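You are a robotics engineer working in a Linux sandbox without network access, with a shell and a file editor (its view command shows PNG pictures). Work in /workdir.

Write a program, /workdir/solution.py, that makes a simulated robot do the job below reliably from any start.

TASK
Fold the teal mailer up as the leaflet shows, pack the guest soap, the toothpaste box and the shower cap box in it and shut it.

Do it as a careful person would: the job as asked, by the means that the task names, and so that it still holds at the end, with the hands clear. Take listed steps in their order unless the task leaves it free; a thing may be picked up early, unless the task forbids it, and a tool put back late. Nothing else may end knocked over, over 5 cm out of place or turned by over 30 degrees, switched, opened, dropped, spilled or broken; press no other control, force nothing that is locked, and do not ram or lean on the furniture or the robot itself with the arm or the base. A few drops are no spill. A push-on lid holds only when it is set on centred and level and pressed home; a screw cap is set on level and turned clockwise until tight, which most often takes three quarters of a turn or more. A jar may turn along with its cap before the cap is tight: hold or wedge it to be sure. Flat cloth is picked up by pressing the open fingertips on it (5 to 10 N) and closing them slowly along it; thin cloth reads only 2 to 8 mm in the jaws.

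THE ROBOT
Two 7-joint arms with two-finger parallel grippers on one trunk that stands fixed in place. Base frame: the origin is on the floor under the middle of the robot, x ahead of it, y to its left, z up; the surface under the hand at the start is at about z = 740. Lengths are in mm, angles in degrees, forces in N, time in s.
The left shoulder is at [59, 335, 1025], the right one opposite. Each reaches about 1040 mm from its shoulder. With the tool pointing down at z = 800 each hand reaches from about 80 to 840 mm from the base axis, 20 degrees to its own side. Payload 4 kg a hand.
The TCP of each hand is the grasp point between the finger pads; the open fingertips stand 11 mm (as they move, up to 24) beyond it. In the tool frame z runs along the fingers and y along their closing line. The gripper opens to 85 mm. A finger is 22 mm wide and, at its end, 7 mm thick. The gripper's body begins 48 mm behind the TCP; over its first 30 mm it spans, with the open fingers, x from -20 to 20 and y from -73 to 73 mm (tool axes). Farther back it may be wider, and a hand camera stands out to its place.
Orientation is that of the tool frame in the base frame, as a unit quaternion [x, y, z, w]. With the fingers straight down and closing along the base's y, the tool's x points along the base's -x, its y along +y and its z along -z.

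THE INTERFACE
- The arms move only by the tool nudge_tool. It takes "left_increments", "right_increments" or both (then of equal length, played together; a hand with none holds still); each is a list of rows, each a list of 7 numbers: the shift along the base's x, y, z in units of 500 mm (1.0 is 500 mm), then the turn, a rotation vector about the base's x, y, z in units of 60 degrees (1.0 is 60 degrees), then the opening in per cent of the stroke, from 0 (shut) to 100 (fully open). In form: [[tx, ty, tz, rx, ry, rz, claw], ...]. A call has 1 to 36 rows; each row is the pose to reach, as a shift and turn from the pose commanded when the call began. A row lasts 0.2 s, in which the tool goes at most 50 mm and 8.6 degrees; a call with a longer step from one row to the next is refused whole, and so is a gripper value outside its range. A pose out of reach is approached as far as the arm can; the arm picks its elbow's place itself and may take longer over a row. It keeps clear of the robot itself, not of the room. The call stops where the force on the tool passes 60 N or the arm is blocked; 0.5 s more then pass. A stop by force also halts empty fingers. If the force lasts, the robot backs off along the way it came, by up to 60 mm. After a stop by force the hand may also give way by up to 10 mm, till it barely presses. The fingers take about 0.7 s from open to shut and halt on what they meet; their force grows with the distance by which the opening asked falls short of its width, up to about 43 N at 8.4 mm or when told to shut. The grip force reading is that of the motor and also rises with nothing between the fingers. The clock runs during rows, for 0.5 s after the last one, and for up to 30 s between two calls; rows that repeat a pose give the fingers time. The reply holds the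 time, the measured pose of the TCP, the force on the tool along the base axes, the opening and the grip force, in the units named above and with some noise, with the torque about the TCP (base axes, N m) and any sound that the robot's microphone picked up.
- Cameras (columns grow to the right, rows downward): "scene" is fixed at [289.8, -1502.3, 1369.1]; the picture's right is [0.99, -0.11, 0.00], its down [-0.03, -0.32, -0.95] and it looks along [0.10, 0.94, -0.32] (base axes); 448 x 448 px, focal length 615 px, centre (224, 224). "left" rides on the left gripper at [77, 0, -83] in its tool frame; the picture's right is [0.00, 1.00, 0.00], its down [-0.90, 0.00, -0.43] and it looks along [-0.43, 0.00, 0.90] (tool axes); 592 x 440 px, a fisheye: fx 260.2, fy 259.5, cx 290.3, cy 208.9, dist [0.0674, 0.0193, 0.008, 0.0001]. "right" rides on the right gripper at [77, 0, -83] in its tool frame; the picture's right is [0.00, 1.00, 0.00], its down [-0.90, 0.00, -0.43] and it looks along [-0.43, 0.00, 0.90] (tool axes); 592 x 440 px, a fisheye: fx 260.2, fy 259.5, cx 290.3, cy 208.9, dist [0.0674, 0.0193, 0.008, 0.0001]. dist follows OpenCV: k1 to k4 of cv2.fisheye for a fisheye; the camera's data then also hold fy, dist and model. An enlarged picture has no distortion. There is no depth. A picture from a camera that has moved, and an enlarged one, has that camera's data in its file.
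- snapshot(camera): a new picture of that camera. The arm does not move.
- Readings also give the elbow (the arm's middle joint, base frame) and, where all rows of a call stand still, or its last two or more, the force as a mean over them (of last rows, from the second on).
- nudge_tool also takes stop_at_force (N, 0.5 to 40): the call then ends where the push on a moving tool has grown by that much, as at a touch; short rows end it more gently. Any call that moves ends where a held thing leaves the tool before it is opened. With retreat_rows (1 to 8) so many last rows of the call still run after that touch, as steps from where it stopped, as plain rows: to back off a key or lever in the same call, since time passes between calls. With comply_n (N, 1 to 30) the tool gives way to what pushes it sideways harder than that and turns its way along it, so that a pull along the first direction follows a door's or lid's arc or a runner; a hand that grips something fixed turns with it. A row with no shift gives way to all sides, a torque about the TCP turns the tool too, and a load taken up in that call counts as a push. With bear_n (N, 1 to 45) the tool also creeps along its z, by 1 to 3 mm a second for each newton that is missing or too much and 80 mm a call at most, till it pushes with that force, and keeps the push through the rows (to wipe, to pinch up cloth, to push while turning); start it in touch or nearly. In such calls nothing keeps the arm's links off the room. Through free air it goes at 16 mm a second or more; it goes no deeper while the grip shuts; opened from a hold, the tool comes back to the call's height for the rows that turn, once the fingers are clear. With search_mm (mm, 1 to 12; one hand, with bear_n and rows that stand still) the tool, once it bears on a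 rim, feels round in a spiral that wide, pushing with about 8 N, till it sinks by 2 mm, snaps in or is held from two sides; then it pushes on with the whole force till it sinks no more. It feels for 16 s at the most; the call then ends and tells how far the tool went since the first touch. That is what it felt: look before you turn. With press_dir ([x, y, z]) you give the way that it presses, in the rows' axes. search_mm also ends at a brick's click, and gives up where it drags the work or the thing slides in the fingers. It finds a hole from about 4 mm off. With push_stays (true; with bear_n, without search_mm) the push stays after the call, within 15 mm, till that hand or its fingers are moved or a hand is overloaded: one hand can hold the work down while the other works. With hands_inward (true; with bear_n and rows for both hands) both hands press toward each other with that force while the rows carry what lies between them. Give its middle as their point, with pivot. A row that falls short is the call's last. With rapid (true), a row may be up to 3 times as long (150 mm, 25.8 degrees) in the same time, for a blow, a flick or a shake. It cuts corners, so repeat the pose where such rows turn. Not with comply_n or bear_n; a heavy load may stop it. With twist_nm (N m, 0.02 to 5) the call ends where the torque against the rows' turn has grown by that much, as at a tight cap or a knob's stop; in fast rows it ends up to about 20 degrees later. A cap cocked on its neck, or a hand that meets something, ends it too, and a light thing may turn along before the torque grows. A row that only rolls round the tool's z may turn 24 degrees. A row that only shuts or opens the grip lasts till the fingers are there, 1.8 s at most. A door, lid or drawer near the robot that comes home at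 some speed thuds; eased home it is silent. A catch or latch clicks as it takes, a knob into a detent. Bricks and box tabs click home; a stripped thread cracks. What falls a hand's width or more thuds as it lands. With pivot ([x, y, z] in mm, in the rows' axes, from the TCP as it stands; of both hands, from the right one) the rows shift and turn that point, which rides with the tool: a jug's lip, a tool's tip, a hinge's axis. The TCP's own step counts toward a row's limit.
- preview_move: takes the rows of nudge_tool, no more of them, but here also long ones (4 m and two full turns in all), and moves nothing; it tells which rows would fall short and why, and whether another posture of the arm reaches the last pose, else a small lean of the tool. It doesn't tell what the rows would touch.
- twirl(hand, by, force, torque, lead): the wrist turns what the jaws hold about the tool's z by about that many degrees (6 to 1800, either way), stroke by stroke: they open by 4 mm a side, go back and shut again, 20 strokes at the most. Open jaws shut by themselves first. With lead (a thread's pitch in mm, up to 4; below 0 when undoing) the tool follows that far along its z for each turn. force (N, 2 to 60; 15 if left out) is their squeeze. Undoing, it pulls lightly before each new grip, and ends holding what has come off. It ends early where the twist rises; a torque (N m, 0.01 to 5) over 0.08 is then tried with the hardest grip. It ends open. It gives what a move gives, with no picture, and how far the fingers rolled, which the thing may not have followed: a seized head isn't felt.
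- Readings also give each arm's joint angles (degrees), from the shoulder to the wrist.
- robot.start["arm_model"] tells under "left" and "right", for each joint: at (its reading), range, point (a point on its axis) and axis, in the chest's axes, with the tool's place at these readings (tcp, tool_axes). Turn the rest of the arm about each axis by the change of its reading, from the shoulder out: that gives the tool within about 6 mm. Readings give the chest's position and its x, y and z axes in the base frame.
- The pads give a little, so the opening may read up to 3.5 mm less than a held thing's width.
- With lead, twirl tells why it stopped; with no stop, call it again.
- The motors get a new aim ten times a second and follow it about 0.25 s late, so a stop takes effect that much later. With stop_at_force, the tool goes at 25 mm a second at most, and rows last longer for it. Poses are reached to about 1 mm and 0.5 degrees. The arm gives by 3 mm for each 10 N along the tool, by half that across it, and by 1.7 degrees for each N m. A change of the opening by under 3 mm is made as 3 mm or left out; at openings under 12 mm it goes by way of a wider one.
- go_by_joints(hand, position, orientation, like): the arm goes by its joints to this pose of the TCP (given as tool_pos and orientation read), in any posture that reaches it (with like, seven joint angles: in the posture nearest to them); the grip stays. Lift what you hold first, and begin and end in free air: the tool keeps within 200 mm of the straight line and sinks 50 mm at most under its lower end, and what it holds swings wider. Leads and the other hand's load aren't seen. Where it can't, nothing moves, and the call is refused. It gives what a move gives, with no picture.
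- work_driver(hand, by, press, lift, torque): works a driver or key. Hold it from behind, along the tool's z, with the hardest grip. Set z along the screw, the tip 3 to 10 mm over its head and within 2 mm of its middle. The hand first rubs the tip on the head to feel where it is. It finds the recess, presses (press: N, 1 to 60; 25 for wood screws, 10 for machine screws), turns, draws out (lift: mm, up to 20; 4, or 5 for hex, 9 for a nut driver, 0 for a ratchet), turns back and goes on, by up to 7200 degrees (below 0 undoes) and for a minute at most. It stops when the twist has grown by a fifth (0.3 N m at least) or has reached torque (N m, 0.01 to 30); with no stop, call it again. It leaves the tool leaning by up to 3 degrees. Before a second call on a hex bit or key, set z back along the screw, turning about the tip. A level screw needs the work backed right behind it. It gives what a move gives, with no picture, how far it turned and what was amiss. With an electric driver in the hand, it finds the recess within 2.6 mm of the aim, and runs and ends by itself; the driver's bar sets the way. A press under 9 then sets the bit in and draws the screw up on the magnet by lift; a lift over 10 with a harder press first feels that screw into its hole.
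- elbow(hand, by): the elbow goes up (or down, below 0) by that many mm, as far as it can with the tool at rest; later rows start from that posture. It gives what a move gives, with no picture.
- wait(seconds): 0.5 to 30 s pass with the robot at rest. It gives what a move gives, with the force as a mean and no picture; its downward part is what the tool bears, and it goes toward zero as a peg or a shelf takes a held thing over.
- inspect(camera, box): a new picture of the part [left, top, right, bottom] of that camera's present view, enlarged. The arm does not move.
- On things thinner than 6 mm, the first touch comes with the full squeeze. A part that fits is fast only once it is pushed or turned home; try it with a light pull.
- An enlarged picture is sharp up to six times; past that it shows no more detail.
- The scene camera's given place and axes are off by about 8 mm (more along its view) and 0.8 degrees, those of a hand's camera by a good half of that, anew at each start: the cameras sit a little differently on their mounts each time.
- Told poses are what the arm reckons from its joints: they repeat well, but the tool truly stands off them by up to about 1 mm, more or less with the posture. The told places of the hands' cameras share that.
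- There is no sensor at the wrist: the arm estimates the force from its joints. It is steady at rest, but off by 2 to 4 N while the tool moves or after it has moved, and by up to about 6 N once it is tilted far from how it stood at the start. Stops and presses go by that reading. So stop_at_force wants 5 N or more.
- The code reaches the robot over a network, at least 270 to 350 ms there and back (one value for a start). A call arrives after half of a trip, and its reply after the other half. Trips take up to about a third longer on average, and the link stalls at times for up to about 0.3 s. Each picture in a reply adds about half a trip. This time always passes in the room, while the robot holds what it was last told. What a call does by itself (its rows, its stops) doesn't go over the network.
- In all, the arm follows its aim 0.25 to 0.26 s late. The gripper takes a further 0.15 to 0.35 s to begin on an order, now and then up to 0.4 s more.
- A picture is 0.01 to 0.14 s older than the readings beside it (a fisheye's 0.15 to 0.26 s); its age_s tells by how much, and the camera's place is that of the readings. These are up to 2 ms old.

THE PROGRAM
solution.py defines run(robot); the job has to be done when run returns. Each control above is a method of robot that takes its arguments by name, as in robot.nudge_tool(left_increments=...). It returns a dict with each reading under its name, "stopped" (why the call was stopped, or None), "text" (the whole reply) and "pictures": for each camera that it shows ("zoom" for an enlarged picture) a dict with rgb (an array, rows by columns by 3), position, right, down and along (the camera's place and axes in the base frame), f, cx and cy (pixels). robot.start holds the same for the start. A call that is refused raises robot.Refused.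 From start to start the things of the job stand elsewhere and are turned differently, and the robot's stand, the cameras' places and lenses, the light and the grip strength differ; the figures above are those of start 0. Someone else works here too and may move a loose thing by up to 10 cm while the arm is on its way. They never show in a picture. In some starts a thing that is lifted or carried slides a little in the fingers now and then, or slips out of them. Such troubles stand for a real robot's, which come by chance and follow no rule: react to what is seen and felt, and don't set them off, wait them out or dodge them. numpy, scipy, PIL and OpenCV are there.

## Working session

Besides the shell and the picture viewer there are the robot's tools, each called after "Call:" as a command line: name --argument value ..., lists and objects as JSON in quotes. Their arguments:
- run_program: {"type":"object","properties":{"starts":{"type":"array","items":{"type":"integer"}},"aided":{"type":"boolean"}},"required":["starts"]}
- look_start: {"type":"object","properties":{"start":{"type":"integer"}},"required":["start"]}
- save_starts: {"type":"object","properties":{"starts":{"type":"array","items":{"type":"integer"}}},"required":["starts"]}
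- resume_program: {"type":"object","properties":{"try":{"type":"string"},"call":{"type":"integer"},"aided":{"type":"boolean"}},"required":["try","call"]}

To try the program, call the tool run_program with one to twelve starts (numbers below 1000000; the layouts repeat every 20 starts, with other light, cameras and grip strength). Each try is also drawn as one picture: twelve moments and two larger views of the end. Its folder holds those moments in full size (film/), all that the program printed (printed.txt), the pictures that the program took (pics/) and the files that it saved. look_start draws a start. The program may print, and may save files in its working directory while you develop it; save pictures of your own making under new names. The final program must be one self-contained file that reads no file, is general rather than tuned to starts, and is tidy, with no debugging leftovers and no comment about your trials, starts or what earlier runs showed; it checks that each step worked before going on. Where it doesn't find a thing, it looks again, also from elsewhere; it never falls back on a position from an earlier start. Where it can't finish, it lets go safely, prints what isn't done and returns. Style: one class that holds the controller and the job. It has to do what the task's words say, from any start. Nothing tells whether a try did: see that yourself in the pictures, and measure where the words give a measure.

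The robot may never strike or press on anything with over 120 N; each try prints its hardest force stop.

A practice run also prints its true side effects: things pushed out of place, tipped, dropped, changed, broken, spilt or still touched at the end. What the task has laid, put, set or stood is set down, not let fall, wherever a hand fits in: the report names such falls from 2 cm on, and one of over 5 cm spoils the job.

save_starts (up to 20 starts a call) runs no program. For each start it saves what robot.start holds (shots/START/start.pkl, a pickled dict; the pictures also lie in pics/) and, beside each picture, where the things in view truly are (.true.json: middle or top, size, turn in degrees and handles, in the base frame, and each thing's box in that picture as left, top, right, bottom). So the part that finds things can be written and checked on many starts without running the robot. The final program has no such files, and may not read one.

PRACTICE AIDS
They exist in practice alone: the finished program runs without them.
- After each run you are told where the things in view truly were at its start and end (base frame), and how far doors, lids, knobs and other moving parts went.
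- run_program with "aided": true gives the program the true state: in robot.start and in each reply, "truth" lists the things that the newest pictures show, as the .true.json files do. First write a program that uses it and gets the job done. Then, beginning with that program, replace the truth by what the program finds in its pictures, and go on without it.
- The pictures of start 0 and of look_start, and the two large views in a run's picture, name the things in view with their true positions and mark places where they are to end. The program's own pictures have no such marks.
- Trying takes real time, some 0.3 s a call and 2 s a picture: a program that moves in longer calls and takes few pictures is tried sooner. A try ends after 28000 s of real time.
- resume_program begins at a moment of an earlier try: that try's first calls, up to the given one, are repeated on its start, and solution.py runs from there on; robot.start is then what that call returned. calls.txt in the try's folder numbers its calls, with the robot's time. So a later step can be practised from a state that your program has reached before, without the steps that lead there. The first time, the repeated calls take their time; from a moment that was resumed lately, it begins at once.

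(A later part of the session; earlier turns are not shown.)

Call:
run_program --starts '[115,107,126,133,156,177,199,200]'

```text
start 115: the program ran to its end; ended at 674 s after 198 calls; force stops 0; side effects: none; picture: runs/049_start115/film.png
truly, at the start (base frame, mm): teal mailer middle [524.0, -64.0, 741.0], turned -150.0 degrees; guest soap middle [372.0, 279.0, 749.0], turned -42.0 degrees; teal mailer inside top [526.0, -68.0, 743.0], turned -150.0 degrees; toothpaste box middle [339.0, -334.0, 749.0], turned -2.0 degrees; shower cap box middle [460.0, 371.0, 748.0], turned 84.0 degrees; teal mailer right back ear middle [464.0, -198.0, 741.0], turned to 0.0 degrees (shut 90.0, open 0.0); teal mailer right lid wing middle [515.0, -267.0, 741.0], turned to 0.0 degrees (shut 90.0, open 0.0); teal mailer back wall middle [567.0, -139.0, 741.0], turned to -0.0 degrees (shut 90.0, open 0.0); teal mailer lid middle [610.0, -212.0, 741.0], turned to -0.0 degrees (shut 90.0, open 0.0); teal mailer right outer wall middle [412.0, -130.0, 741.0], turned to -0.0 degrees (shut 90.0, open 0.0); teal mailer right wall top middle [381.0, -148.0, 741.0], turned to 0.0 degrees (shut 90.0, open 0.0); teal mailer right inner wall middle [352.0, -165.0, 741.0], turned to 0.0 degrees (shut 90.0, open 0.0); teal mailer tuck flap middle [651.0, -281.0, 741.0], turned to -0.0 degrees (shut 90.0, open 0.0); teal mailer right front ear middle [378.0, -52.0, 741.0], turned to -0.0 degrees (shut 90.0, open 0.0); teal mailer left back ear middle [669.0, -77.0, 741.0], turned to 0.0 degrees (shut 90.0, open 0.0); teal mailer left lid wing middle [705.0, -156.0, 741.0], turned to 0.0 degrees (shut 90.0, open 0.0)
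truly, at the end (base frame, mm): teal mailer right wall top middle [471.0, 69.0, 804.0], turned to 91.9 degrees (shut 90.0, open 0.0); teal mailer left wall top middle [478.0, -121.0, 804.0], turned to 92.3 degrees (shut 90.0, open 0.0); teal mailer right outer wall middle [471.0, 73.0, 773.0], turned to 89.6 degrees (shut 90.0, open 0.0); teal mailer right lid wing middle [471.0, 58.0, 779.0], turned to 98.5 degrees (shut 90.0, open 0.0); teal mailer right inner wall middle [471.0, 66.0, 773.0], turned to 87.5 degrees (shut 90.0, open 0.0); teal mailer left outer wall middle [478.0, -124.0, 773.0], turned to 89.6 degrees (shut 90.0, open 0.0); teal mailer left lid wing middle [477.0, -109.0, 779.0], turned to 98.1 degrees (shut 90.0, open 0.0); teal mailer left inner wall middle [478.0, -117.0, 773.0], turned to 87.0 degrees (shut 90.0, open 0.0); teal mailer lid middle [475.0, -26.0, 802.0], turned to 91.2 degrees (shut 90.0, open 0.0); teal mailer front wall middle [530.0, -24.0, 773.0], turned to 89.2 degrees (shut 90.0, open 0.0); teal mailer back wall middle [421.0, -28.0, 773.0], turned to 91.2 degrees (shut 90.0, open 0.0)
truly, parts that move: teal mailer right back ear turns from 90 (shut) to 0 (open) degrees: 0 at the start, -1 to 163.8 on the way, 89.5 at the end; teal mailer right lid wing turns from 90 (shut) to 0 (open) degrees: 0 at the start, -0.1 to 168.6 on the way, 98.5 at the end; teal mailer back wall turns from 90 (shut) to 0 (open) degrees: -0 at the start, -0.7 to 91.2 on the way, 91.2 at the end; teal mailer lid turns from 90 (shut) to 0 (open) degrees: -0 at the start, -0.8 to 91.2 on the way, 91.2 at the end; teal mailer right outer wall turns from 90 (shut) to 0 (open) degrees: -0 at the start, -0 to 90 on the way, 89.6 at the end; teal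 mailer right wall top turns from 90 (shut) to 0 (open) degrees: 0 at the start, 0 to 95.8 on the way, 91.9 at the end; teal mailer right inner wall turns from 90 (shut) to 0 (open) degrees: 0 at the start, 0 to 109.4 on the way, 87.5 at the end; teal mailer tuck flap turns from 90 (shut) to 0 (open) degrees: -0 at the start, -0 to 132.7 on the way, 88.4 at the end
The mailer is packed and shut.

start 107: the program ran to its end; ended at 630 s after 188 calls; force stops 0; side effects: none; picture: runs/049_start107/film.png
truly, at the start (base frame, mm): teal mailer middle [504.0, 117.0, 741.0], turned -138.0 degrees; guest soap middle [411.0, 361.0, 749.0], turned 101.0 degrees; teal mailer inside top [506.0, 114.0, 743.0], turned -138.0 degrees; toothpaste box middle [472.0, -327.0, 749.0], turned -165.0 degrees; shower cap box middle [541.0, 372.0, 748.0], turned 41.0 degrees; teal mailer right lid wing middle [535.0, -84.0, 741.0], turned to 0.0 degrees (shut 90.0, open 0.0); teal mailer right back ear middle [471.0, -25.0, 741.0], turned to 0.0 degrees (shut 90.0, open 0.0); teal mailer lid middle [617.0, -10.0, 741.0], turned to -0.0 degrees (shut 90.0, open 0.0); teal mailer left front ear middle [536.0, 259.0, 741.0], turned to -0.0 degrees (shut 90.0, open 0.0); teal mailer tuck flap middle [671.0, -71.0, 741.0], turned to -0.0 degrees (shut 90.0, open 0.0); teal mailer back wall middle [561.0, 53.0, 741.0], turned to -0.0 degrees (shut 90.0, open 0.0); teal mailer right outer wall middle [407.0, 30.0, 741.0], turned to -0.0 degrees (shut 90.0, open 0.0); teal mailer right wall top middle [381.0, 7.0, 741.0], turned to 0.0 degrees (shut 90.0, open 0.0); teal mailer left wall top middle [627.0, 227.0, 741.0], turned to 0.0 degrees (shut 90.0, open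 0.0); teal mailer right inner wall middle [355.0, -16.0, 741.0], turned to 0.0 degrees (shut 90.0, open 0.0); teal mailer left inner wall middle [652.0, 249.0, 741.0], turned to 0.0 degrees (shut 90.0, open 0.0)
truly, at the end (base frame, mm): teal mailer left wall top middle [477.0, -126.0, 804.0], turned to 91.9 degrees (shut 90.0, open 0.0); teal mailer right wall top middle [476.0, 65.0, 804.0], turned to 92.4 degrees (shut 90.0, open 0.0); teal mailer left outer wall middle [477.0, -129.0, 773.0], turned to 89.6 degrees (shut 90.0, open 0.0); teal mailer right outer wall middle [476.0, 68.0, 773.0], turned to 89.6 degrees (shut 90.0, open 0.0); teal mailer left lid wing middle [476.0, -114.0, 779.0], turned to 98.6 degrees (shut 90.0, open 0.0); teal mailer right lid wing middle [475.0, 53.0, 779.0], turned to 98.9 degrees (shut 90.0, open 0.0); teal mailer left inner wall middle [477.0, -122.0, 773.0], turned to 87.4 degrees (shut 90.0, open 0.0); teal mailer right inner wall middle [476.0, 61.0, 773.0], turned to 87.0 degrees (shut 90.0, open 0.0); teal mailer lid middle [476.0, -31.0, 802.0], turned to 91.3 degrees (shut 90.0, open 0.0); teal mailer back wall middle [423.0, -31.0, 773.0], turned to 91.2 degrees (shut 90.0, open 0.0); teal mailer front wall middle [531.0, -30.0, 773.0], turned to 89.2 degrees (shut 90.0, open 0.0); mailer leaflet middle [858.0, 109.0, 873.0], turned -84.0 degrees
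truly, parts that move: teal mailer right lid wing turns from 90 (shut) to 0 (open) degrees: 0 at the start, -0.1 to 169.1 on the way, 98.9 at the end; teal mailer right back ear turns from 90 (shut) to 0 (open) degrees: 0 at the start, -1.1 to 163.6 on the way, 89.5 at the end; teal mailer lid turns from 90 (shut) to 0 (open) degrees: -0 at the start, -0 to 91.3 on the way, 91.3 at the end; teal mailer left front ear turns from 90 (shut) to 0 (open) degrees: -0 at the start, -25 to 92 on the way, 89.5 at the end; teal mailer tuck flap turns from 90 (shut) to 0 (open) degrees: -0 at the start, -0 to 132.2 on the way, 88.3 at the end; teal mailer back wall turns from 90 (shut) to 0 (open) degrees: -0 at the start, -0.8 to 91.2 on the way, 91.2 at the end; teal mailer right outer wall turns from 90 (shut) to 0 (open) degrees: -0 at the start, -0 to 90.4 on the way, 89.6 at the end; teal mailer right wall top turns from 90 (shut) to 0 (open) degrees: 0 at the start, 0 to 93.4 on the way, 92.4 at the end
The mailer is packed and shut.

start 126: the program ran to its end; ended at 625 s after 182 calls; force stops 0; side effects: none; picture: runs/049_start126/film.png
truly, at the start (base frame, mm): teal mailer middle [435.0, 87.0, 741.0], turned -110.0 degrees; guest soap middle [442.0, 446.0, 749.0], turned -168.0 degrees; teal mailer inside top [439.0, 86.0, 743.0], turned -110.0 degrees; toothpaste box middle [534.0, -265.0, 749.0], turned -159.0 degrees; shower cap box middle [396.0, 343.0, 748.0], turned 79.0 degrees; teal mailer right back ear middle [473.0, -54.0, 741.0], turned to 0.0 degrees (shut 90.0, open 0.0); teal mailer right outer wall middle [390.0, -35.0, 741.0], turned to -0.0 degrees (shut 90.0, open 0.0); teal mailer right wall top middle [378.0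, -67.0, 741.0], turned to 0.0 degrees (shut 90.0, open 0.0); teal mailer back wall middle [516.0, 57.0, 741.0], turned to -0.0 degrees (shut 90.0, open 0.0); teal mailer right lid wing middle [557.0, -75.0, 741.0], turned to 0.0 degrees (shut 90.0, open 0.0); teal mailer right inner wall middle [366.0, -99.0, 741.0], turned to 0.0 degrees (shut 90.0, open 0.0); teal mailer lid middle [595.0, 28.0, 741.0], turned to -0.0 degrees (shut 90.0, open 0.0); teal mailer right front ear middle [314.0, 5.0, 741.0], turned to -0.0 degrees (shut 90.0, open 0.0); teal mailer front wall middle [354.0, 117.0, 741.0], turned to 0.0 degrees (shut 90.0, open 0.0); teal mailer tuck flap middle [670.0, 0.0, 741.0], turned to -0.0 degrees (shut 90.0, open 0.0); teal mailer left back ear middle [555.0, 170.0, 741.0], turned to 0.0 degrees (shut 90.0, open 0.0)
truly, at the end (base frame, mm): teal mailer right wall top middle [481.0, 66.0, 805.0], turned to 90.3 degrees (shut 90.0, open 0.0); teal mailer left wall top middle [480.0, -124.0, 804.0], turned to 91.8 degrees (shut 90.0, open 0.0); teal mailer right outer wall middle [481.0, 70.0, 773.0], turned to 89.6 degrees (shut 90.0, open 0.0); teal mailer right lid wing middle [480.0, 55.0, 779.0], turned to 98.3 degrees (shut 90.0, open 0.0); teal mailer left outer wall middle [480.0, -127.0, 773.0], turned to 89.6 degrees (shut 90.0, open 0.0); teal mailer left lid wing middle [479.0, -112.0, 779.0], turned to 98.7 degrees (shut 90.0, open 0.0); teal mailer right inner wall middle [481.0, 62.0, 773.0], turned to 89.0 degrees (shut 90.0, open 0.0); teal mailer left inner wall middle [480.0, -120.0, 773.0], turned to 87.6 degrees (shut 90.0, open 0.0); teal mailer lid middle [481.0, -29.0, 802.0], turned to 91.3 degrees (shut 90.0, open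 0.0); teal mailer back wall middle [427.0, -29.0, 773.0], turned to 91.2 degrees (shut 90.0, open 0.0); teal mailer front wall middle [536.0, -29.0, 773.0], turned to 89.2 degrees (shut 90.0, open 0.0)
truly, parts that move: teal mailer right back ear turns from 90 (shut) to 0 (open) degrees: 0 at the start, -1.1 to 160 on the way, 89.5 at the end; teal mailer right outer wall turns from 90 (shut) to 0 (open) degrees: -0 at the start, -0 to 89.9 on the way, 89.6 at the end; teal mailer right wall top turns from 90 (shut) to 0 (open) degrees: 0 at the start, 0 to 92.5 on the way, 90.3 at the end; teal mailer back wall turns from 90 (shut) to 0 (open) degrees: -0 at the start, -0.7 to 91.2 on the way, 91.2 at the end; teal mailer right lid wing turns from 90 (shut) to 0 (open) degrees: 0 at the start, -0.2 to 168.5 on the way, 98.3 at the end; teal mailer right inner wall turns from 90 (shut) to 0 (open) degrees: 0 at the start, 0 to 109.6 on the way, 89 at the end; teal mailer lid turns from 90 (shut) to 0 (open) degrees: -0 at the start, -0 to 91.3 on the way, 91.3 at the end; teal mailer right front ear turns from 90 (shut) to 0 (open) degrees: -0 at the start, -22.3 to 90.6 on the way, 89.5 at the end
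The mailer is packed and shut.

start 133: the program ran to its end; ended at 652 s after 188 calls; force stops 0; side effects: none; picture: runs/049_start133/film.png
truly, at the start (base frame, mm): teal mailer middle [622.0, 151.0, 741.0], turned 133.0 degrees; guest soap middle [556.0, 440.0, 749.0], turned 161.0 degrees; teal mailer inside top [619.0, 148.0, 743.0], turned 133.0 degrees; toothpaste box middle [467.0, -282.0, 749.0], turned -172.0 degrees; shower cap box middle [736.0, 379.0, 748.0], turned 71.0 degrees; teal mailer left lid wing middle [572.0, -46.0, 741.0], turned to 0.0 degrees (shut 90.0, open 0.0); teal mailer tuck flap middle [438.0, -21.0, 741.0], turned to -0.0 degrees (shut 90.0, open 0.0); teal mailer lid middle [497.0, 34.0, 741.0], turned to -0.0 degrees (shut 90.0, open 0.0); teal mailer left back ear middle [641.0, 6.0, 741.0], turned to 0.0 degrees (shut 90.0, open 0.0); teal mailer back wall middle [559.0, 92.0, 741.0], turned to -0.0 degrees (shut 90.0, open 0.0); teal mailer left outer wall middle [711.0, 56.0, 741.0], turned to -0.0 degrees (shut 90.0, open 0.0); teal mailer left wall top middle [734.0, 30.0, 741.0], turned to 0.0 degrees (shut 90.0, open 0.0); teal mailer right lid wing middle [422.0, 115.0, 741.0], turned to 0.0 degrees (shut 90.0, open 0.0); teal mailer left inner wall middle [758.0, 5.0, 741.0], turned to 0.0 degrees (shut 90.0, open 0.0); teal mailer right inner wall middle [486.0, 296.0, 741.0], turned to 0.0 degrees (shut 90.0, open 0.0); teal mailer right wall top middle [509.0, 271.0, 741.0], turned to 0.0 degrees (shut 90.0, open 0.0)
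truly, at the end (base frame, mm): teal mailer right wall top middle [466.0, 65.0, 804.0], turned to 92.8 degrees (shut 90.0, open 0.0); teal mailer left wall top middle [468.0, -125.0, 805.0], turned to 89.1 degrees (shut 90.0, open 0.0); teal mailer right outer wall middle [466.0, 69.0, 773.0], turned to 89.6 degrees (shut 90.0, open 0.0); teal mailer left outer wall middle [469.0, -128.0, 773.0], turned to 89.6 degrees (shut 90.0, open 0.0); teal mailer right lid wing middle [465.0, 53.0, 779.0], turned to 100.5 degrees (shut 90.0, open 0.0); teal mailer left lid wing middle [467.0, -113.0, 779.0], turned to 100.5 degrees (shut 90.0, open 0.0); teal mailer left inner wall middle [468.0, -121.0, 774.0], turned to 90.3 degrees (shut 90.0, open 0.0); teal mailer right inner wall middle [466.0, 62.0, 773.0], turned to 86.6 degrees (shut 90.0, open 0.0); teal mailer lid middle [467.0, -30.0, 802.0], turned to 91.3 degrees (shut 90.0, open 0.0); teal mailer back wall middle [413.0, -31.0, 773.0], turned to 91.2 degrees (shut 90.0, open 0.0); teal mailer front wall middle [522.0, -29.0, 773.0], turned to 89.2 degrees (shut 90.0, open 0.0)
truly, parts that move: teal mailer left lid wing turns from 90 (shut) to 0 (open) degrees: 0 at the start, 0 to 172 on the way, 100.5 at the end; teal mailer tuck flap turns from 90 (shut) to 0 (open) degrees: -0 at the start, -0 to 133.2 on the way, 88.3 at the end; teal mailer lid turns from 90 (shut) to 0 (open) degrees: -0 at the start, -1 to 91.3 on the way, 91.3 at the end; teal mailer left back ear turns from 90 (shut) to 0 (open) degrees: 0 at the start, -3.8 to 160.4 on the way, 89.5 at the end; teal mailer back wall turns from 90 (shut) to 0 (open) degrees: -0 at the start, -0.9 to 91.2 on the way, 91.2 at the end; teal mailer left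 outer wall turns from 90 (shut) to 0 (open) degrees: -0 at the start, -0 to 89.9 on the way, 89.6 at the end; teal mailer left wall top turns from 90 (shut) to 0 (open) degrees: 0 at the start, -0.3 to 98.4 on the way, 89.1 at the end; teal mailer right lid wing turns from 90 (shut) to 0 (open) degrees: 0 at the start, 0 to 172 on the way, 100.5 at the end
The mailer is packed and shut.

start 156: the program ran to its end; ended at 684 s after 202 calls; force stops 0; side effects: none; picture: runs/049_start156/film.png
truly, at the start (base frame, mm): teal mailer middle [564.0, -79.0, 741.0], turned -85.0 degrees; guest soap middle [512.0, 222.0, 749.0], turned 129.0 degrees; teal mailer inside top [568.0, -79.0, 743.0], turned -85.0 degrees; toothpaste box middle [547.0, -421.0, 749.0], turned 103.0 degrees; shower cap box middle [728.0, 239.0, 748.0], turned 97.0 degrees; teal mailer right front ear middle [489.0, -205.0, 741.0], turned to -0.0 degrees (shut 90.0, open 0.0); teal mailer right outer wall middle [574.0, -209.0, 741.0], turned to -0.0 degrees (shut 90.0, open 0.0); teal mailer right wall top middle [577.0, -244.0, 741.0], turned to 0.0 degrees (shut 90.0, open 0.0); teal mailer right inner wall middle [580.0, -278.0, 741.0], turned to 0.0 degrees (shut 90.0, open 0.0); teal mailer front wall middle [478.0, -86.0, 741.0], turned to 0.0 degrees (shut 90.0, open 0.0); teal mailer right back ear middle [658.0, -191.0, 741.0], turned to 0.0 degrees (shut 90.0, open 0.0); teal mailer back wall middle [650.0, -72.0, 741.0], turned to -0.0 degrees (shut 90.0, open 0.0); teal mailer left front ear middle [470.0, 33.0, 741.0], turned to -0.0 degrees (shut 90.0, open 0.0); teal mailer left inner wall middle [548.0, 119.0, 741.0], turned to 0.0 degrees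 (shut 90.0, open 0.0); teal mailer left wall top middle [551.0, 85.0, 741.0], turned to 0.0 degrees (shut 90.0, open 0.0); teal mailer left outer wall middle [554.0, 50.0, 741.0], turned to -0.0 degrees (shut 90.0, open 0.0)
truly, at the end (base frame, mm): teal mailer right wall top middle [471.0, 67.0, 804.0], turned to 92.7 degrees (shut 90.0, open 0.0); teal mailer left wall top middle [483.0, -124.0, 805.0], turned to 89.3 degrees (shut 90.0, open 0.0); teal mailer right outer wall middle [471.0, 70.0, 773.0], turned to 89.6 degrees (shut 90.0, open 0.0); teal mailer right lid wing middle [471.0, 54.0, 779.0], turned to 100.6 degrees (shut 90.0, open 0.0); teal mailer left outer wall middle [484.0, -127.0, 773.0], turned to 89.6 degrees (shut 90.0, open 0.0); teal mailer left lid wing middle [482.0, -112.0, 779.0], turned to 98.3 degrees (shut 90.0, open 0.0); teal mailer right inner wall middle [472.0, 63.0, 773.0], turned to 86.6 degrees (shut 90.0, open 0.0); teal mailer left inner wall middle [483.0, -120.0, 774.0], turned to 90.1 degrees (shut 90.0, open 0.0); teal mailer lid middle [477.0, -29.0, 802.0], turned to 91.3 degrees (shut 90.0, open 0.0); teal mailer front wall middle [532.0, -25.0, 773.0], turned to 89.2 degrees (shut 90.0, open 0.0); teal mailer back wall middle [424.0, -32.0, 773.0], turned to 91.2 degrees (shut 90.0, open 0.0)
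truly, parts that move: teal mailer right front ear turns from 90 (shut) to 0 (open) degrees: -0 at the start, -21.3 to 91.6 on the way, 89.5 at the end; teal mailer right outer wall turns from 90 (shut) to 0 (open) degrees: -0 at the start, -0 to 89.9 on the way, 89.6 at the end; teal mailer right wall top turns from 90 (shut) to 0 (open) degrees: 0 at the start, 0 to 92.8 on the way, 92.7 at the end; teal mailer right inner wall turns from 90 (shut) to 0 (open) degrees: 0 at the start, 0 to 109.8 on the way, 86.6 at the end; teal mailer front wall turns from 90 (shut) to 0 (open) degrees: 0 at the start, -3.3 to 144.2 on the way, 89.2 at the end; teal mailer right back ear turns from 90 (shut) to 0 (open) degrees: 0 at the start, -1.1 to 162.1 on the way, 89.5 at the end; teal mailer back wall turns from 90 (shut) to 0 (open) degrees: -0 at the start, -0.5 to 91.2 on the way, 91.2 at the end; teal mailer left front ear turns from 90 (shut) to 0 (open) degrees: -0 at the start, -21.3 to 93.6 on the way, 89.5 at the end
Trouble while trying to make room for folding: the grip on the guest soap missed
The mailer is packed and shut.

start 177: the program ran to its end; ended at 678 s after 203 calls; force stops 0; side effects: none; picture: runs/049_start177/film.png
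truly, at the start (base frame, mm): teal mailer middle [564.0, -120.0, 741.0], turned 117.0 degrees; guest soap middle [565.0, 216.0, 749.0], turned -169.0 degrees; teal mailer inside top [560.0, -122.0, 743.0], turned 117.0 degrees; toothpaste box middle [400.0, -433.0, 749.0], turned 5.0 degrees; shower cap box middle [427.0, 158.0, 748.0], turned -77.0 degrees; teal mailer left lid wing middle [462.0, -296.0, 741.0], turned to 0.0 degrees (shut 90.0, open 0.0); teal mailer left back ear middle [543.0, -265.0, 741.0], turned to 0.0 degrees (shut 90.0, open 0.0); teal mailer right inner wall middle [473.0, 57.0, 741.0], turned to 0.0 degrees (shut 90.0, open 0.0); teal mailer left inner wall middle [654.0, -297.0, 741.0], turned to 0.0 degrees (shut 90.0, open 0.0); teal mailer left wall top middle [639.0, -267.0, 741.0], turned to 0.0 degrees (shut 90.0, open 0.0); teal mailer left outer wall middle [623.0, -236.0, 741.0], turned to -0.0 degrees (shut 90.0, open 0.0); teal mailer right wall top middle [489.0, 27.0, 741.0], turned to 0.0 degrees (shut 90.0, open 0.0); teal mailer right front ear middle [585.0, 24.0, 741.0], turned to -0.0 degrees (shut 90.0, open 0.0); teal mailer lid middle [412.0, -198.0, 741.0], turned to -0.0 degrees (shut 90.0, open 0.0); teal mailer right outer wall middle [505.0, -4.0, 741.0], turned to -0.0 degrees (shut 90.0, open 0.0); teal mailer back wall middle [487.0, -159.0, 741.0], turned to -0.0 degrees (shut 90.0, open 0.0)
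truly, at the end (base frame, mm): teal mailer right wall top middle [471.0, 68.0, 804.0], turned to 91.5 degrees (shut 90.0, open 0.0); teal mailer left wall top middle [482.0, -122.0, 804.0], turned to 92.0 degrees (shut 90.0, open 0.0); teal mailer right outer wall middle [471.0, 71.0, 773.0], turned to 89.6 degrees (shut 90.0, open 0.0); teal mailer right lid wing middle [471.0, 56.0, 779.0], turned to 98.5 degrees (shut 90.0, open 0.0); teal mailer left outer wall middle [482.0, -126.0, 773.0], turned to 89.6 degrees (shut 90.0, open 0.0); teal mailer right inner wall middle [471.0, 64.0, 773.0], turned to 87.8 degrees (shut 90.0, open 0.0); teal mailer left lid wing middle [481.0, -111.0, 779.0], turned to 98.7 degrees (shut 90.0, open 0.0); teal mailer left inner wall middle [482.0, -118.0, 773.0], turned to 87.4 degrees (shut 90.0, open 0.0); teal mailer lid middle [476.0, -27.0, 802.0], turned to 91.3 degrees (shut 90.0, open 0.0); teal mailer front wall middle [532.0, -24.0, 773.0], turned to 89.2 degrees (shut 90.0, open 0.0); teal mailer back wall middle [423.0, -30.0, 773.0], turned to 91.2 degrees (shut 90.0, open 0.0)
truly, parts that move: teal mailer left lid wing turns from 90 (shut) to 0 (open) degrees: 0 at the start, 0 to 168.7 on the way, 98.7 at the end; teal mailer left back ear turns from 90 (shut) to 0 (open) degrees: 0 at the start, -3.2 to 160.6 on the way, 89.5 at the end; teal mailer right inner wall turns from 90 (shut) to 0 (open) degrees: 0 at the start, 0 to 110 on the way, 87.8 at the end; teal mailer left inner wall turns from 90 (shut) to 0 (open) degrees: 0 at the start, 0 to 107.5 on the way, 87.4 at the end; teal mailer left wall top turns from 90 (shut) to 0 (open) degrees: 0 at the start, -0.3 to 98.6 on the way, 92 at the end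; teal mailer left outer wall turns from 90 (shut) to 0 (open) degrees: -0 at the start, -0 to 90.1 on the way, 89.6 at the end; teal mailer right wall top turns from 90 (shut) to 0 (open) degrees: 0 at the start, 0 to 96 on the way, 91.5 at the end; teal mailer right front ear turns from 90 (shut) to 0 (open) degrees: -0 at the start, -27.9 to 91.4 on the way, 89.5 at the end
The mailer is packed and shut.

start 199: the program ran to its end; ended at 695 s after 209 calls; force stops 0; side effects: none; picture: runs/049_start199/film.png
truly, at the start (base frame, mm): teal mailer middle [402.0, 75.0, 741.0], turned -49.0 degrees; guest soap middle [436.0, 358.0, 749.0], turned 169.0 degrees; teal mailer inside top [405.0, 78.0, 743.0], turned -49.0 degrees; toothpaste box middle [330.0, -209.0, 749.0], turned -165.0 degrees; shower cap box middle [313.0, 411.0, 748.0], turned -100.0 degrees; teal mailer left lid wing middle [457.0, 271.0, 741.0], turned to 0.0 degrees (shut 90.0, open 0.0); teal mailer front wall middle [338.0, 19.0, 741.0], turned to 0.0 degrees (shut 90.0, open 0.0); teal mailer right front ear middle [417.0, -70.0, 741.0], turned to -0.0 degrees (shut 90.0, open 0.0); teal mailer right outer wall middle [488.0, -22.0, 741.0], turned to -0.0 degrees (shut 90.0, open 0.0); teal mailer right wall top middle [511.0, -48.0, 741.0], turned to 0.0 degrees (shut 90.0, open 0.0); teal mailer tuck flap middle [591.0, 241.0, 741.0], turned to -0.0 degrees (shut 90.0, open 0.0); teal mailer left front ear middle [260.0, 109.0, 741.0], turned to -0.0 degrees (shut 90.0, open 0.0); teal mailer back wall middle [467.0, 132.0, 741.0], turned to -0.0 degrees (shut 90.0, open 0.0); teal mailer right inner wall middle [534.0, -74.0, 741.0], turned to 0.0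 degrees (shut 90.0, open 0.0); teal mailer left back ear middle [387.0, 221.0, 741.0], turned to 0.0 degrees (shut 90.0, open 0.0); teal mailer right back ear middle [544.0, 42.0, 741.0], turned to 0.0 degrees (shut 90.0, open 0.0)
truly, at the end (base frame, mm): teal mailer right wall top middle [463.0, 69.0, 804.0], turned to 91.8 degrees (shut 90.0, open 0.0); teal mailer left wall top middle [477.0, -121.0, 804.0], turned to 92.1 degrees (shut 90.0, open 0.0); teal mailer right outer wall middle [463.0, 72.0, 773.0], turned to 89.6 degrees (shut 90.0, open 0.0); teal mailer right lid wing middle [463.0, 57.0, 779.0], turned to 98.2 degrees (shut 90.0, open 0.0); teal mailer right inner wall middle [463.0, 65.0, 773.0], turned to 87.5 degrees (shut 90.0, open 0.0); teal mailer left outer wall middle [477.0, -124.0, 773.0], turned to 89.6 degrees (shut 90.0, open 0.0); teal mailer left lid wing middle [475.0, -109.0, 779.0], turned to 100.7 degrees (shut 90.0, open 0.0); teal mailer left inner wall middle [476.0, -117.0, 773.0], turned to 87.3 degrees (shut 90.0, open 0.0); teal mailer lid middle [470.0, -26.0, 802.0], turned to 91.3 degrees (shut 90.0, open 0.0); teal mailer front wall middle [525.0, -22.0, 773.0], turned to 89.2 degrees (shut 90.0, open 0.0); teal mailer back wall middle [416.0, -30.0, 773.0], turned to 91.2 degrees (shut 90.0, open 0.0); mailer leaflet middle [825.0, 167.0, 873.0], turned -83.0 degrees
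truly, parts that move: teal mailer left lid wing turns from 90 (shut) to 0 (open) degrees: 0 at the start, 0 to 172 on the way, 100.7 at the end; teal mailer front wall turns from 90 (shut) to 0 (open) degrees: 0 at the start, -3.3 to 145.9 on the way, 89.2 at the end; teal mailer right front ear turns from 90 (shut) to 0 (open) degrees: -0 at the start, -26 to 90.9 on the way, 89.5 at the end; teal mailer right outer wall turns from 90 (shut) to 0 (open) degrees: -0 at the start, -0 to 89.9 on the way, 89.6 at the end; teal mailer right wall top turns from 90 (shut) to 0 (open) degrees: 0 at the start, 0 to 95.2 on the way, 91.8 at the end; teal mailer tuck flap turns from 90 (shut) to 0 (open) degrees: -0 at the start, -0 to 131.7 on the way, 88.3 at the end; teal mailer left front ear turns from 90 (shut) to 0 (open) degrees: -0 at the start, -26 to 91.8 on the way, 89.5 at the end; teal mailer back wall turns from 90 (shut) to 0 (open) degrees: -0 at the start, -0.5 to 91.2 on the way, 91.2 at the end
Trouble while trying to make room for folding: the grip on the toothpaste box missed
The mailer is packed and shut.

start 200: the program ran to its end; ended at 647 s after 205 calls; force stops 0; side effects: none; picture: runs/049_start200/film.png
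truly, at the start (base frame, mm): teal mailer middle [357.0, 11.0, 741.0], turned -97.0 degrees; guest soap middle [484.0, 288.0, 749.0], turned 43.0 degrees; teal mailer inside top [361.0, 11.0, 743.0], turned -97.0 degrees; toothpaste box middle [420.0, -298.0, 749.0], turned -6.0 degrees; shower cap box middle [569.0, 226.0, 748.0], turned 84.0 degrees; teal mailer right lid wing middle [512.0, -120.0, 741.0], turned to 0.0 degrees (shut 90.0, open 0.0); teal mailer left inner wall middle [382.0, 209.0, 741.0], turned to 0.0 degrees (shut 90.0, open 0.0); teal mailer right back ear middle [425.0, -117.0, 741.0], turned to 0.0 degrees (shut 90.0, open 0.0); teal mailer left back ear middle [456.0, 119.0, 741.0], turned to 0.0 degrees (shut 90.0, open 0.0); teal mailer left wall top middle [378.0, 175.0, 741.0], turned to 0.0 degrees (shut 90.0, open 0.0); teal mailer left lid wing middle [540.0, 99.0, 741.0], turned to 0.0 degrees (shut 90.0, open 0.0); teal mailer left outer wall middle [373.0, 140.0, 741.0], turned to -0.0 degrees (shut 90.0, open 0.0); teal mailer right inner wall middle [331.0, -186.0, 741.0], turned to 0.0 degrees (shut 90.0, open 0.0); teal mailer right wall top middle [336.0, -152.0, 741.0], turned to 0.0 degrees (shut 90.0, open 0.0); teal mailer right outer wall middle [340.0, -117.0, 741.0], turned to -0.0 degrees (shut 90.0, open 0.0); teal mailer lid middle [526.0, -10.0, 741.0], turned to -0.0 degrees (shut 90.0, open 0.0)
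truly, at the end (base frame, mm): teal mailer right wall top middle [466.0, 66.0, 804.0], turned to 91.9 degrees (shut 90.0, open 0.0); teal mailer left wall top middle [482.0, -124.0, 804.0], turned to 92.0 degrees (shut 90.0, open 0.0); teal mailer right outer wall middle [466.0, 69.0, 773.0], turned to 89.6 degrees (shut 90.0, open 0.0); teal mailer left outer wall middle [482.0, -127.0, 773.0], turned to 89.6 degrees (shut 90.0, open 0.0); teal mailer right lid wing middle [466.0, 53.0, 779.0], turned to 100.3 degrees (shut 90.0, open 0.0); teal mailer left lid wing middle [480.0, -113.0, 779.0], turned to 98.5 degrees (shut 90.0, open 0.0); teal mailer right inner wall middle [467.0, 62.0, 773.0], turned to 87.4 degrees (shut 90.0, open 0.0); teal mailer left inner wall middle [482.0, -120.0, 773.0], turned to 87.3 degrees (shut 90.0, open 0.0); teal mailer lid middle [474.0, -29.0, 802.0], turned to 91.3 degrees (shut 90.0, open 0.0); teal mailer front wall middle [529.0, -25.0, 773.0], turned to 89.2 degrees (shut 90.0, open 0.0); teal mailer back wall middle [421.0, -34.0, 773.0], turned to 91.2 degrees (shut 90.0, open 0.0); mailer leaflet middle [839.0, -1.0, 873.0], turned -81.0 degrees
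truly, parts that move: teal mailer right lid wing turns from 90 (shut) to 0 (open) degrees: 0 at the start, 0 to 171.4 on the way, 100.3 at the end; teal mailer left inner wall turns from 90 (shut) to 0 (open) degrees: 0 at the start, 0 to 108.7 on the way, 87.3 at the end; teal mailer right back ear turns from 90 (shut) to 0 (open) degrees: 0 at the start, -1 to 161.7 on the way, 89.5 at the end; teal mailer left back ear turns from 90 (shut) to 0 (open) degrees: 0 at the start, -3.7 to 160.1 on the way, 89.5 at the end; teal mailer left wall top turns from 90 (shut) to 0 (open) degrees: 0 at the start, -0.3 to 93.2 on the way, 92 at the end; teal mailer left lid wing turns from 90 (shut) to 0 (open) degrees: 0 at the start, 0 to 168.4 on the way, 98.5 at the end; teal mailer left outer wall turns from 90 (shut) to 0 (open) degrees: -0 at the start, -0 to 90 on the way, 89.6 at the end; teal mailer right inner wall turns from 90 (shut) to 0 (open) degrees: 0 at the start, 0 to 109.2 on the way, 87.4 at the end
The mailer is packed and shut.
```

```bash
cd /workdir; for d in runs/049_*; do echo "== $d"; cut -c1-170 $d/printed.txt | head -8; done
```

```text
== runs/049_start107
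The mailer is packed and shut.
== runs/049_start115
The mailer is packed and shut.
== runs/049_start126
The mailer is packed and shut.
== runs/049_start133
The mailer is packed and shut.
== runs/049_start156
Trouble while trying to make room for folding: the grip on the guest soap missed
The mailer is packed and shut.
== runs/049_start177
The mailer is packed and shut.
== runs/049_start199
Trouble while trying to make room for folding: the grip on the toothpaste box missed
The mailer is packed and shut.
== runs/049_start200
The mailer is packed and shut.
```

```bash
cd /workdir && ls && cmp solution.py dev/final_049.py && echo same && ls -d */ | head -50
```

```text
dev
pics
runs
shots
solution.py
src
start0
same
dev/
pics/
runs/
shots/
src/
start0/
```

```bash
cd /workdir && find . -maxdepth 3 -name "film.png" -newer dev/final_049.py 2>/dev/null | head; find . -maxdepth 2 -type d -name "*049*" | head -20
```

```text
./dev/src_049
./runs/049_start200
./runs/049_start126
./runs/049_start107
./runs/049_start156
./runs/049_start133
./runs/049_start115
./runs/049_start177
./runs/049_start199
```

```bash
cd /workdir; ls runs/049_start115 runs/049_start115/film; ls runs/049_start115/pics | tail -40; cat runs/049_start115/printed.txt | head -20; tail -60 runs/049_start115/calls.txt | cut -c1-150
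```

```text
runs/049_start115:
calls.txt
film
film.png
pics
printed.txt
solution.py

runs/049_start115/film:
00_0s.png
01_26s.png
02_56s.png
03_89s.png
04_121s.png
05_158s.png
06_192s.png
07_258s.png
08_339s.png
09_438s.png
10_549s.png
11_674s.png
190_right.json
190_right.png
191_left.json
191_left.png
193_left.json
193_left.png
195_left.json
195_left.png
199_right.json
199_right.png
200_left.json
200_left.png
206_left.json
206_left.png
208_right.json
208_right.png
209_left.json
209_left.png
211_right.json
211_right.png
215_right.json
215_right.png
219_right.json
219_right.png
223_left.json
223_left.png
227_left.json
227_left.png
229_right.json
229_right.png
230_left.json
230_left.png
235_right.json
235_right.png
236_left.json
236_left.png
238_right.json
238_right.png
239_left.json
239_left.png
The mailer is packed and shut.
139 500.8 s snapshot
140 503.0 s nudge_tool
141 503.3 s snapshot
142 507.3 s nudge_tool
143 508.5 s nudge_tool
144 511.4 s nudge_tool
145 511.7 s snapshot
146 512.3 s snapshot
147 515.8 s nudge_tool
148 520.4 s nudge_tool
149 525.6 s nudge_tool
150 525.9 s snapshot
151 528.9 s nudge_tool
152 529.3 s snapshot
153 529.8 s snapshot
154 533.1 s nudge_tool
155 533.4 s snapshot
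156 535.5 s nudge_tool
157 535.8 s snapshot
158 540.1 s nudge_tool
159 541.3 s nudge_tool
160 544.8 s nudge_tool
161 545.1 s snapshot
162 545.7 s snapshot
163 549.1 s nudge_tool
164 553.5 s nudge_tool
165 554.7 s nudge_tool
166 559.3 s nudge_tool
167 559.7 s snapshot
168 562.6 s nudge_tool
169 562.9 s snapshot
170 563.4 s snapshot
171 569.6 s nudge_tool
172 569.9 s snapshot
173 578.2 s nudge_tool
174 583.8 s nudge_tool
175 584.1 s snapshot
176 592.4 s nudge_tool
177 600.6 s nudge_tool
178 604.3 s nudge_tool
179 604.7 s snapshot
180 613.4 s nudge_tool
181 616.1 s nudge_tool
182 616.4 s snapshot
183 624.7 s nudge_tool
184 632.8 s nudge_tool
185 637.2 s nudge_tool
186 637.5 s snapshot
187 643.3 s nudge_tool
188 643.7 s snapshot
189 644.3 s snapshot
190 652.8 s nudge_tool
191 660.9 s nudge_tool
192 665.5 s nudge_tool
193 665.9 s snapshot
194 666.4 s snapshot
195 669.6 s nudge_tool
196 669.9 s snapshot
197 670.5 s snapshot
198 673.5 s nudge_tool
```

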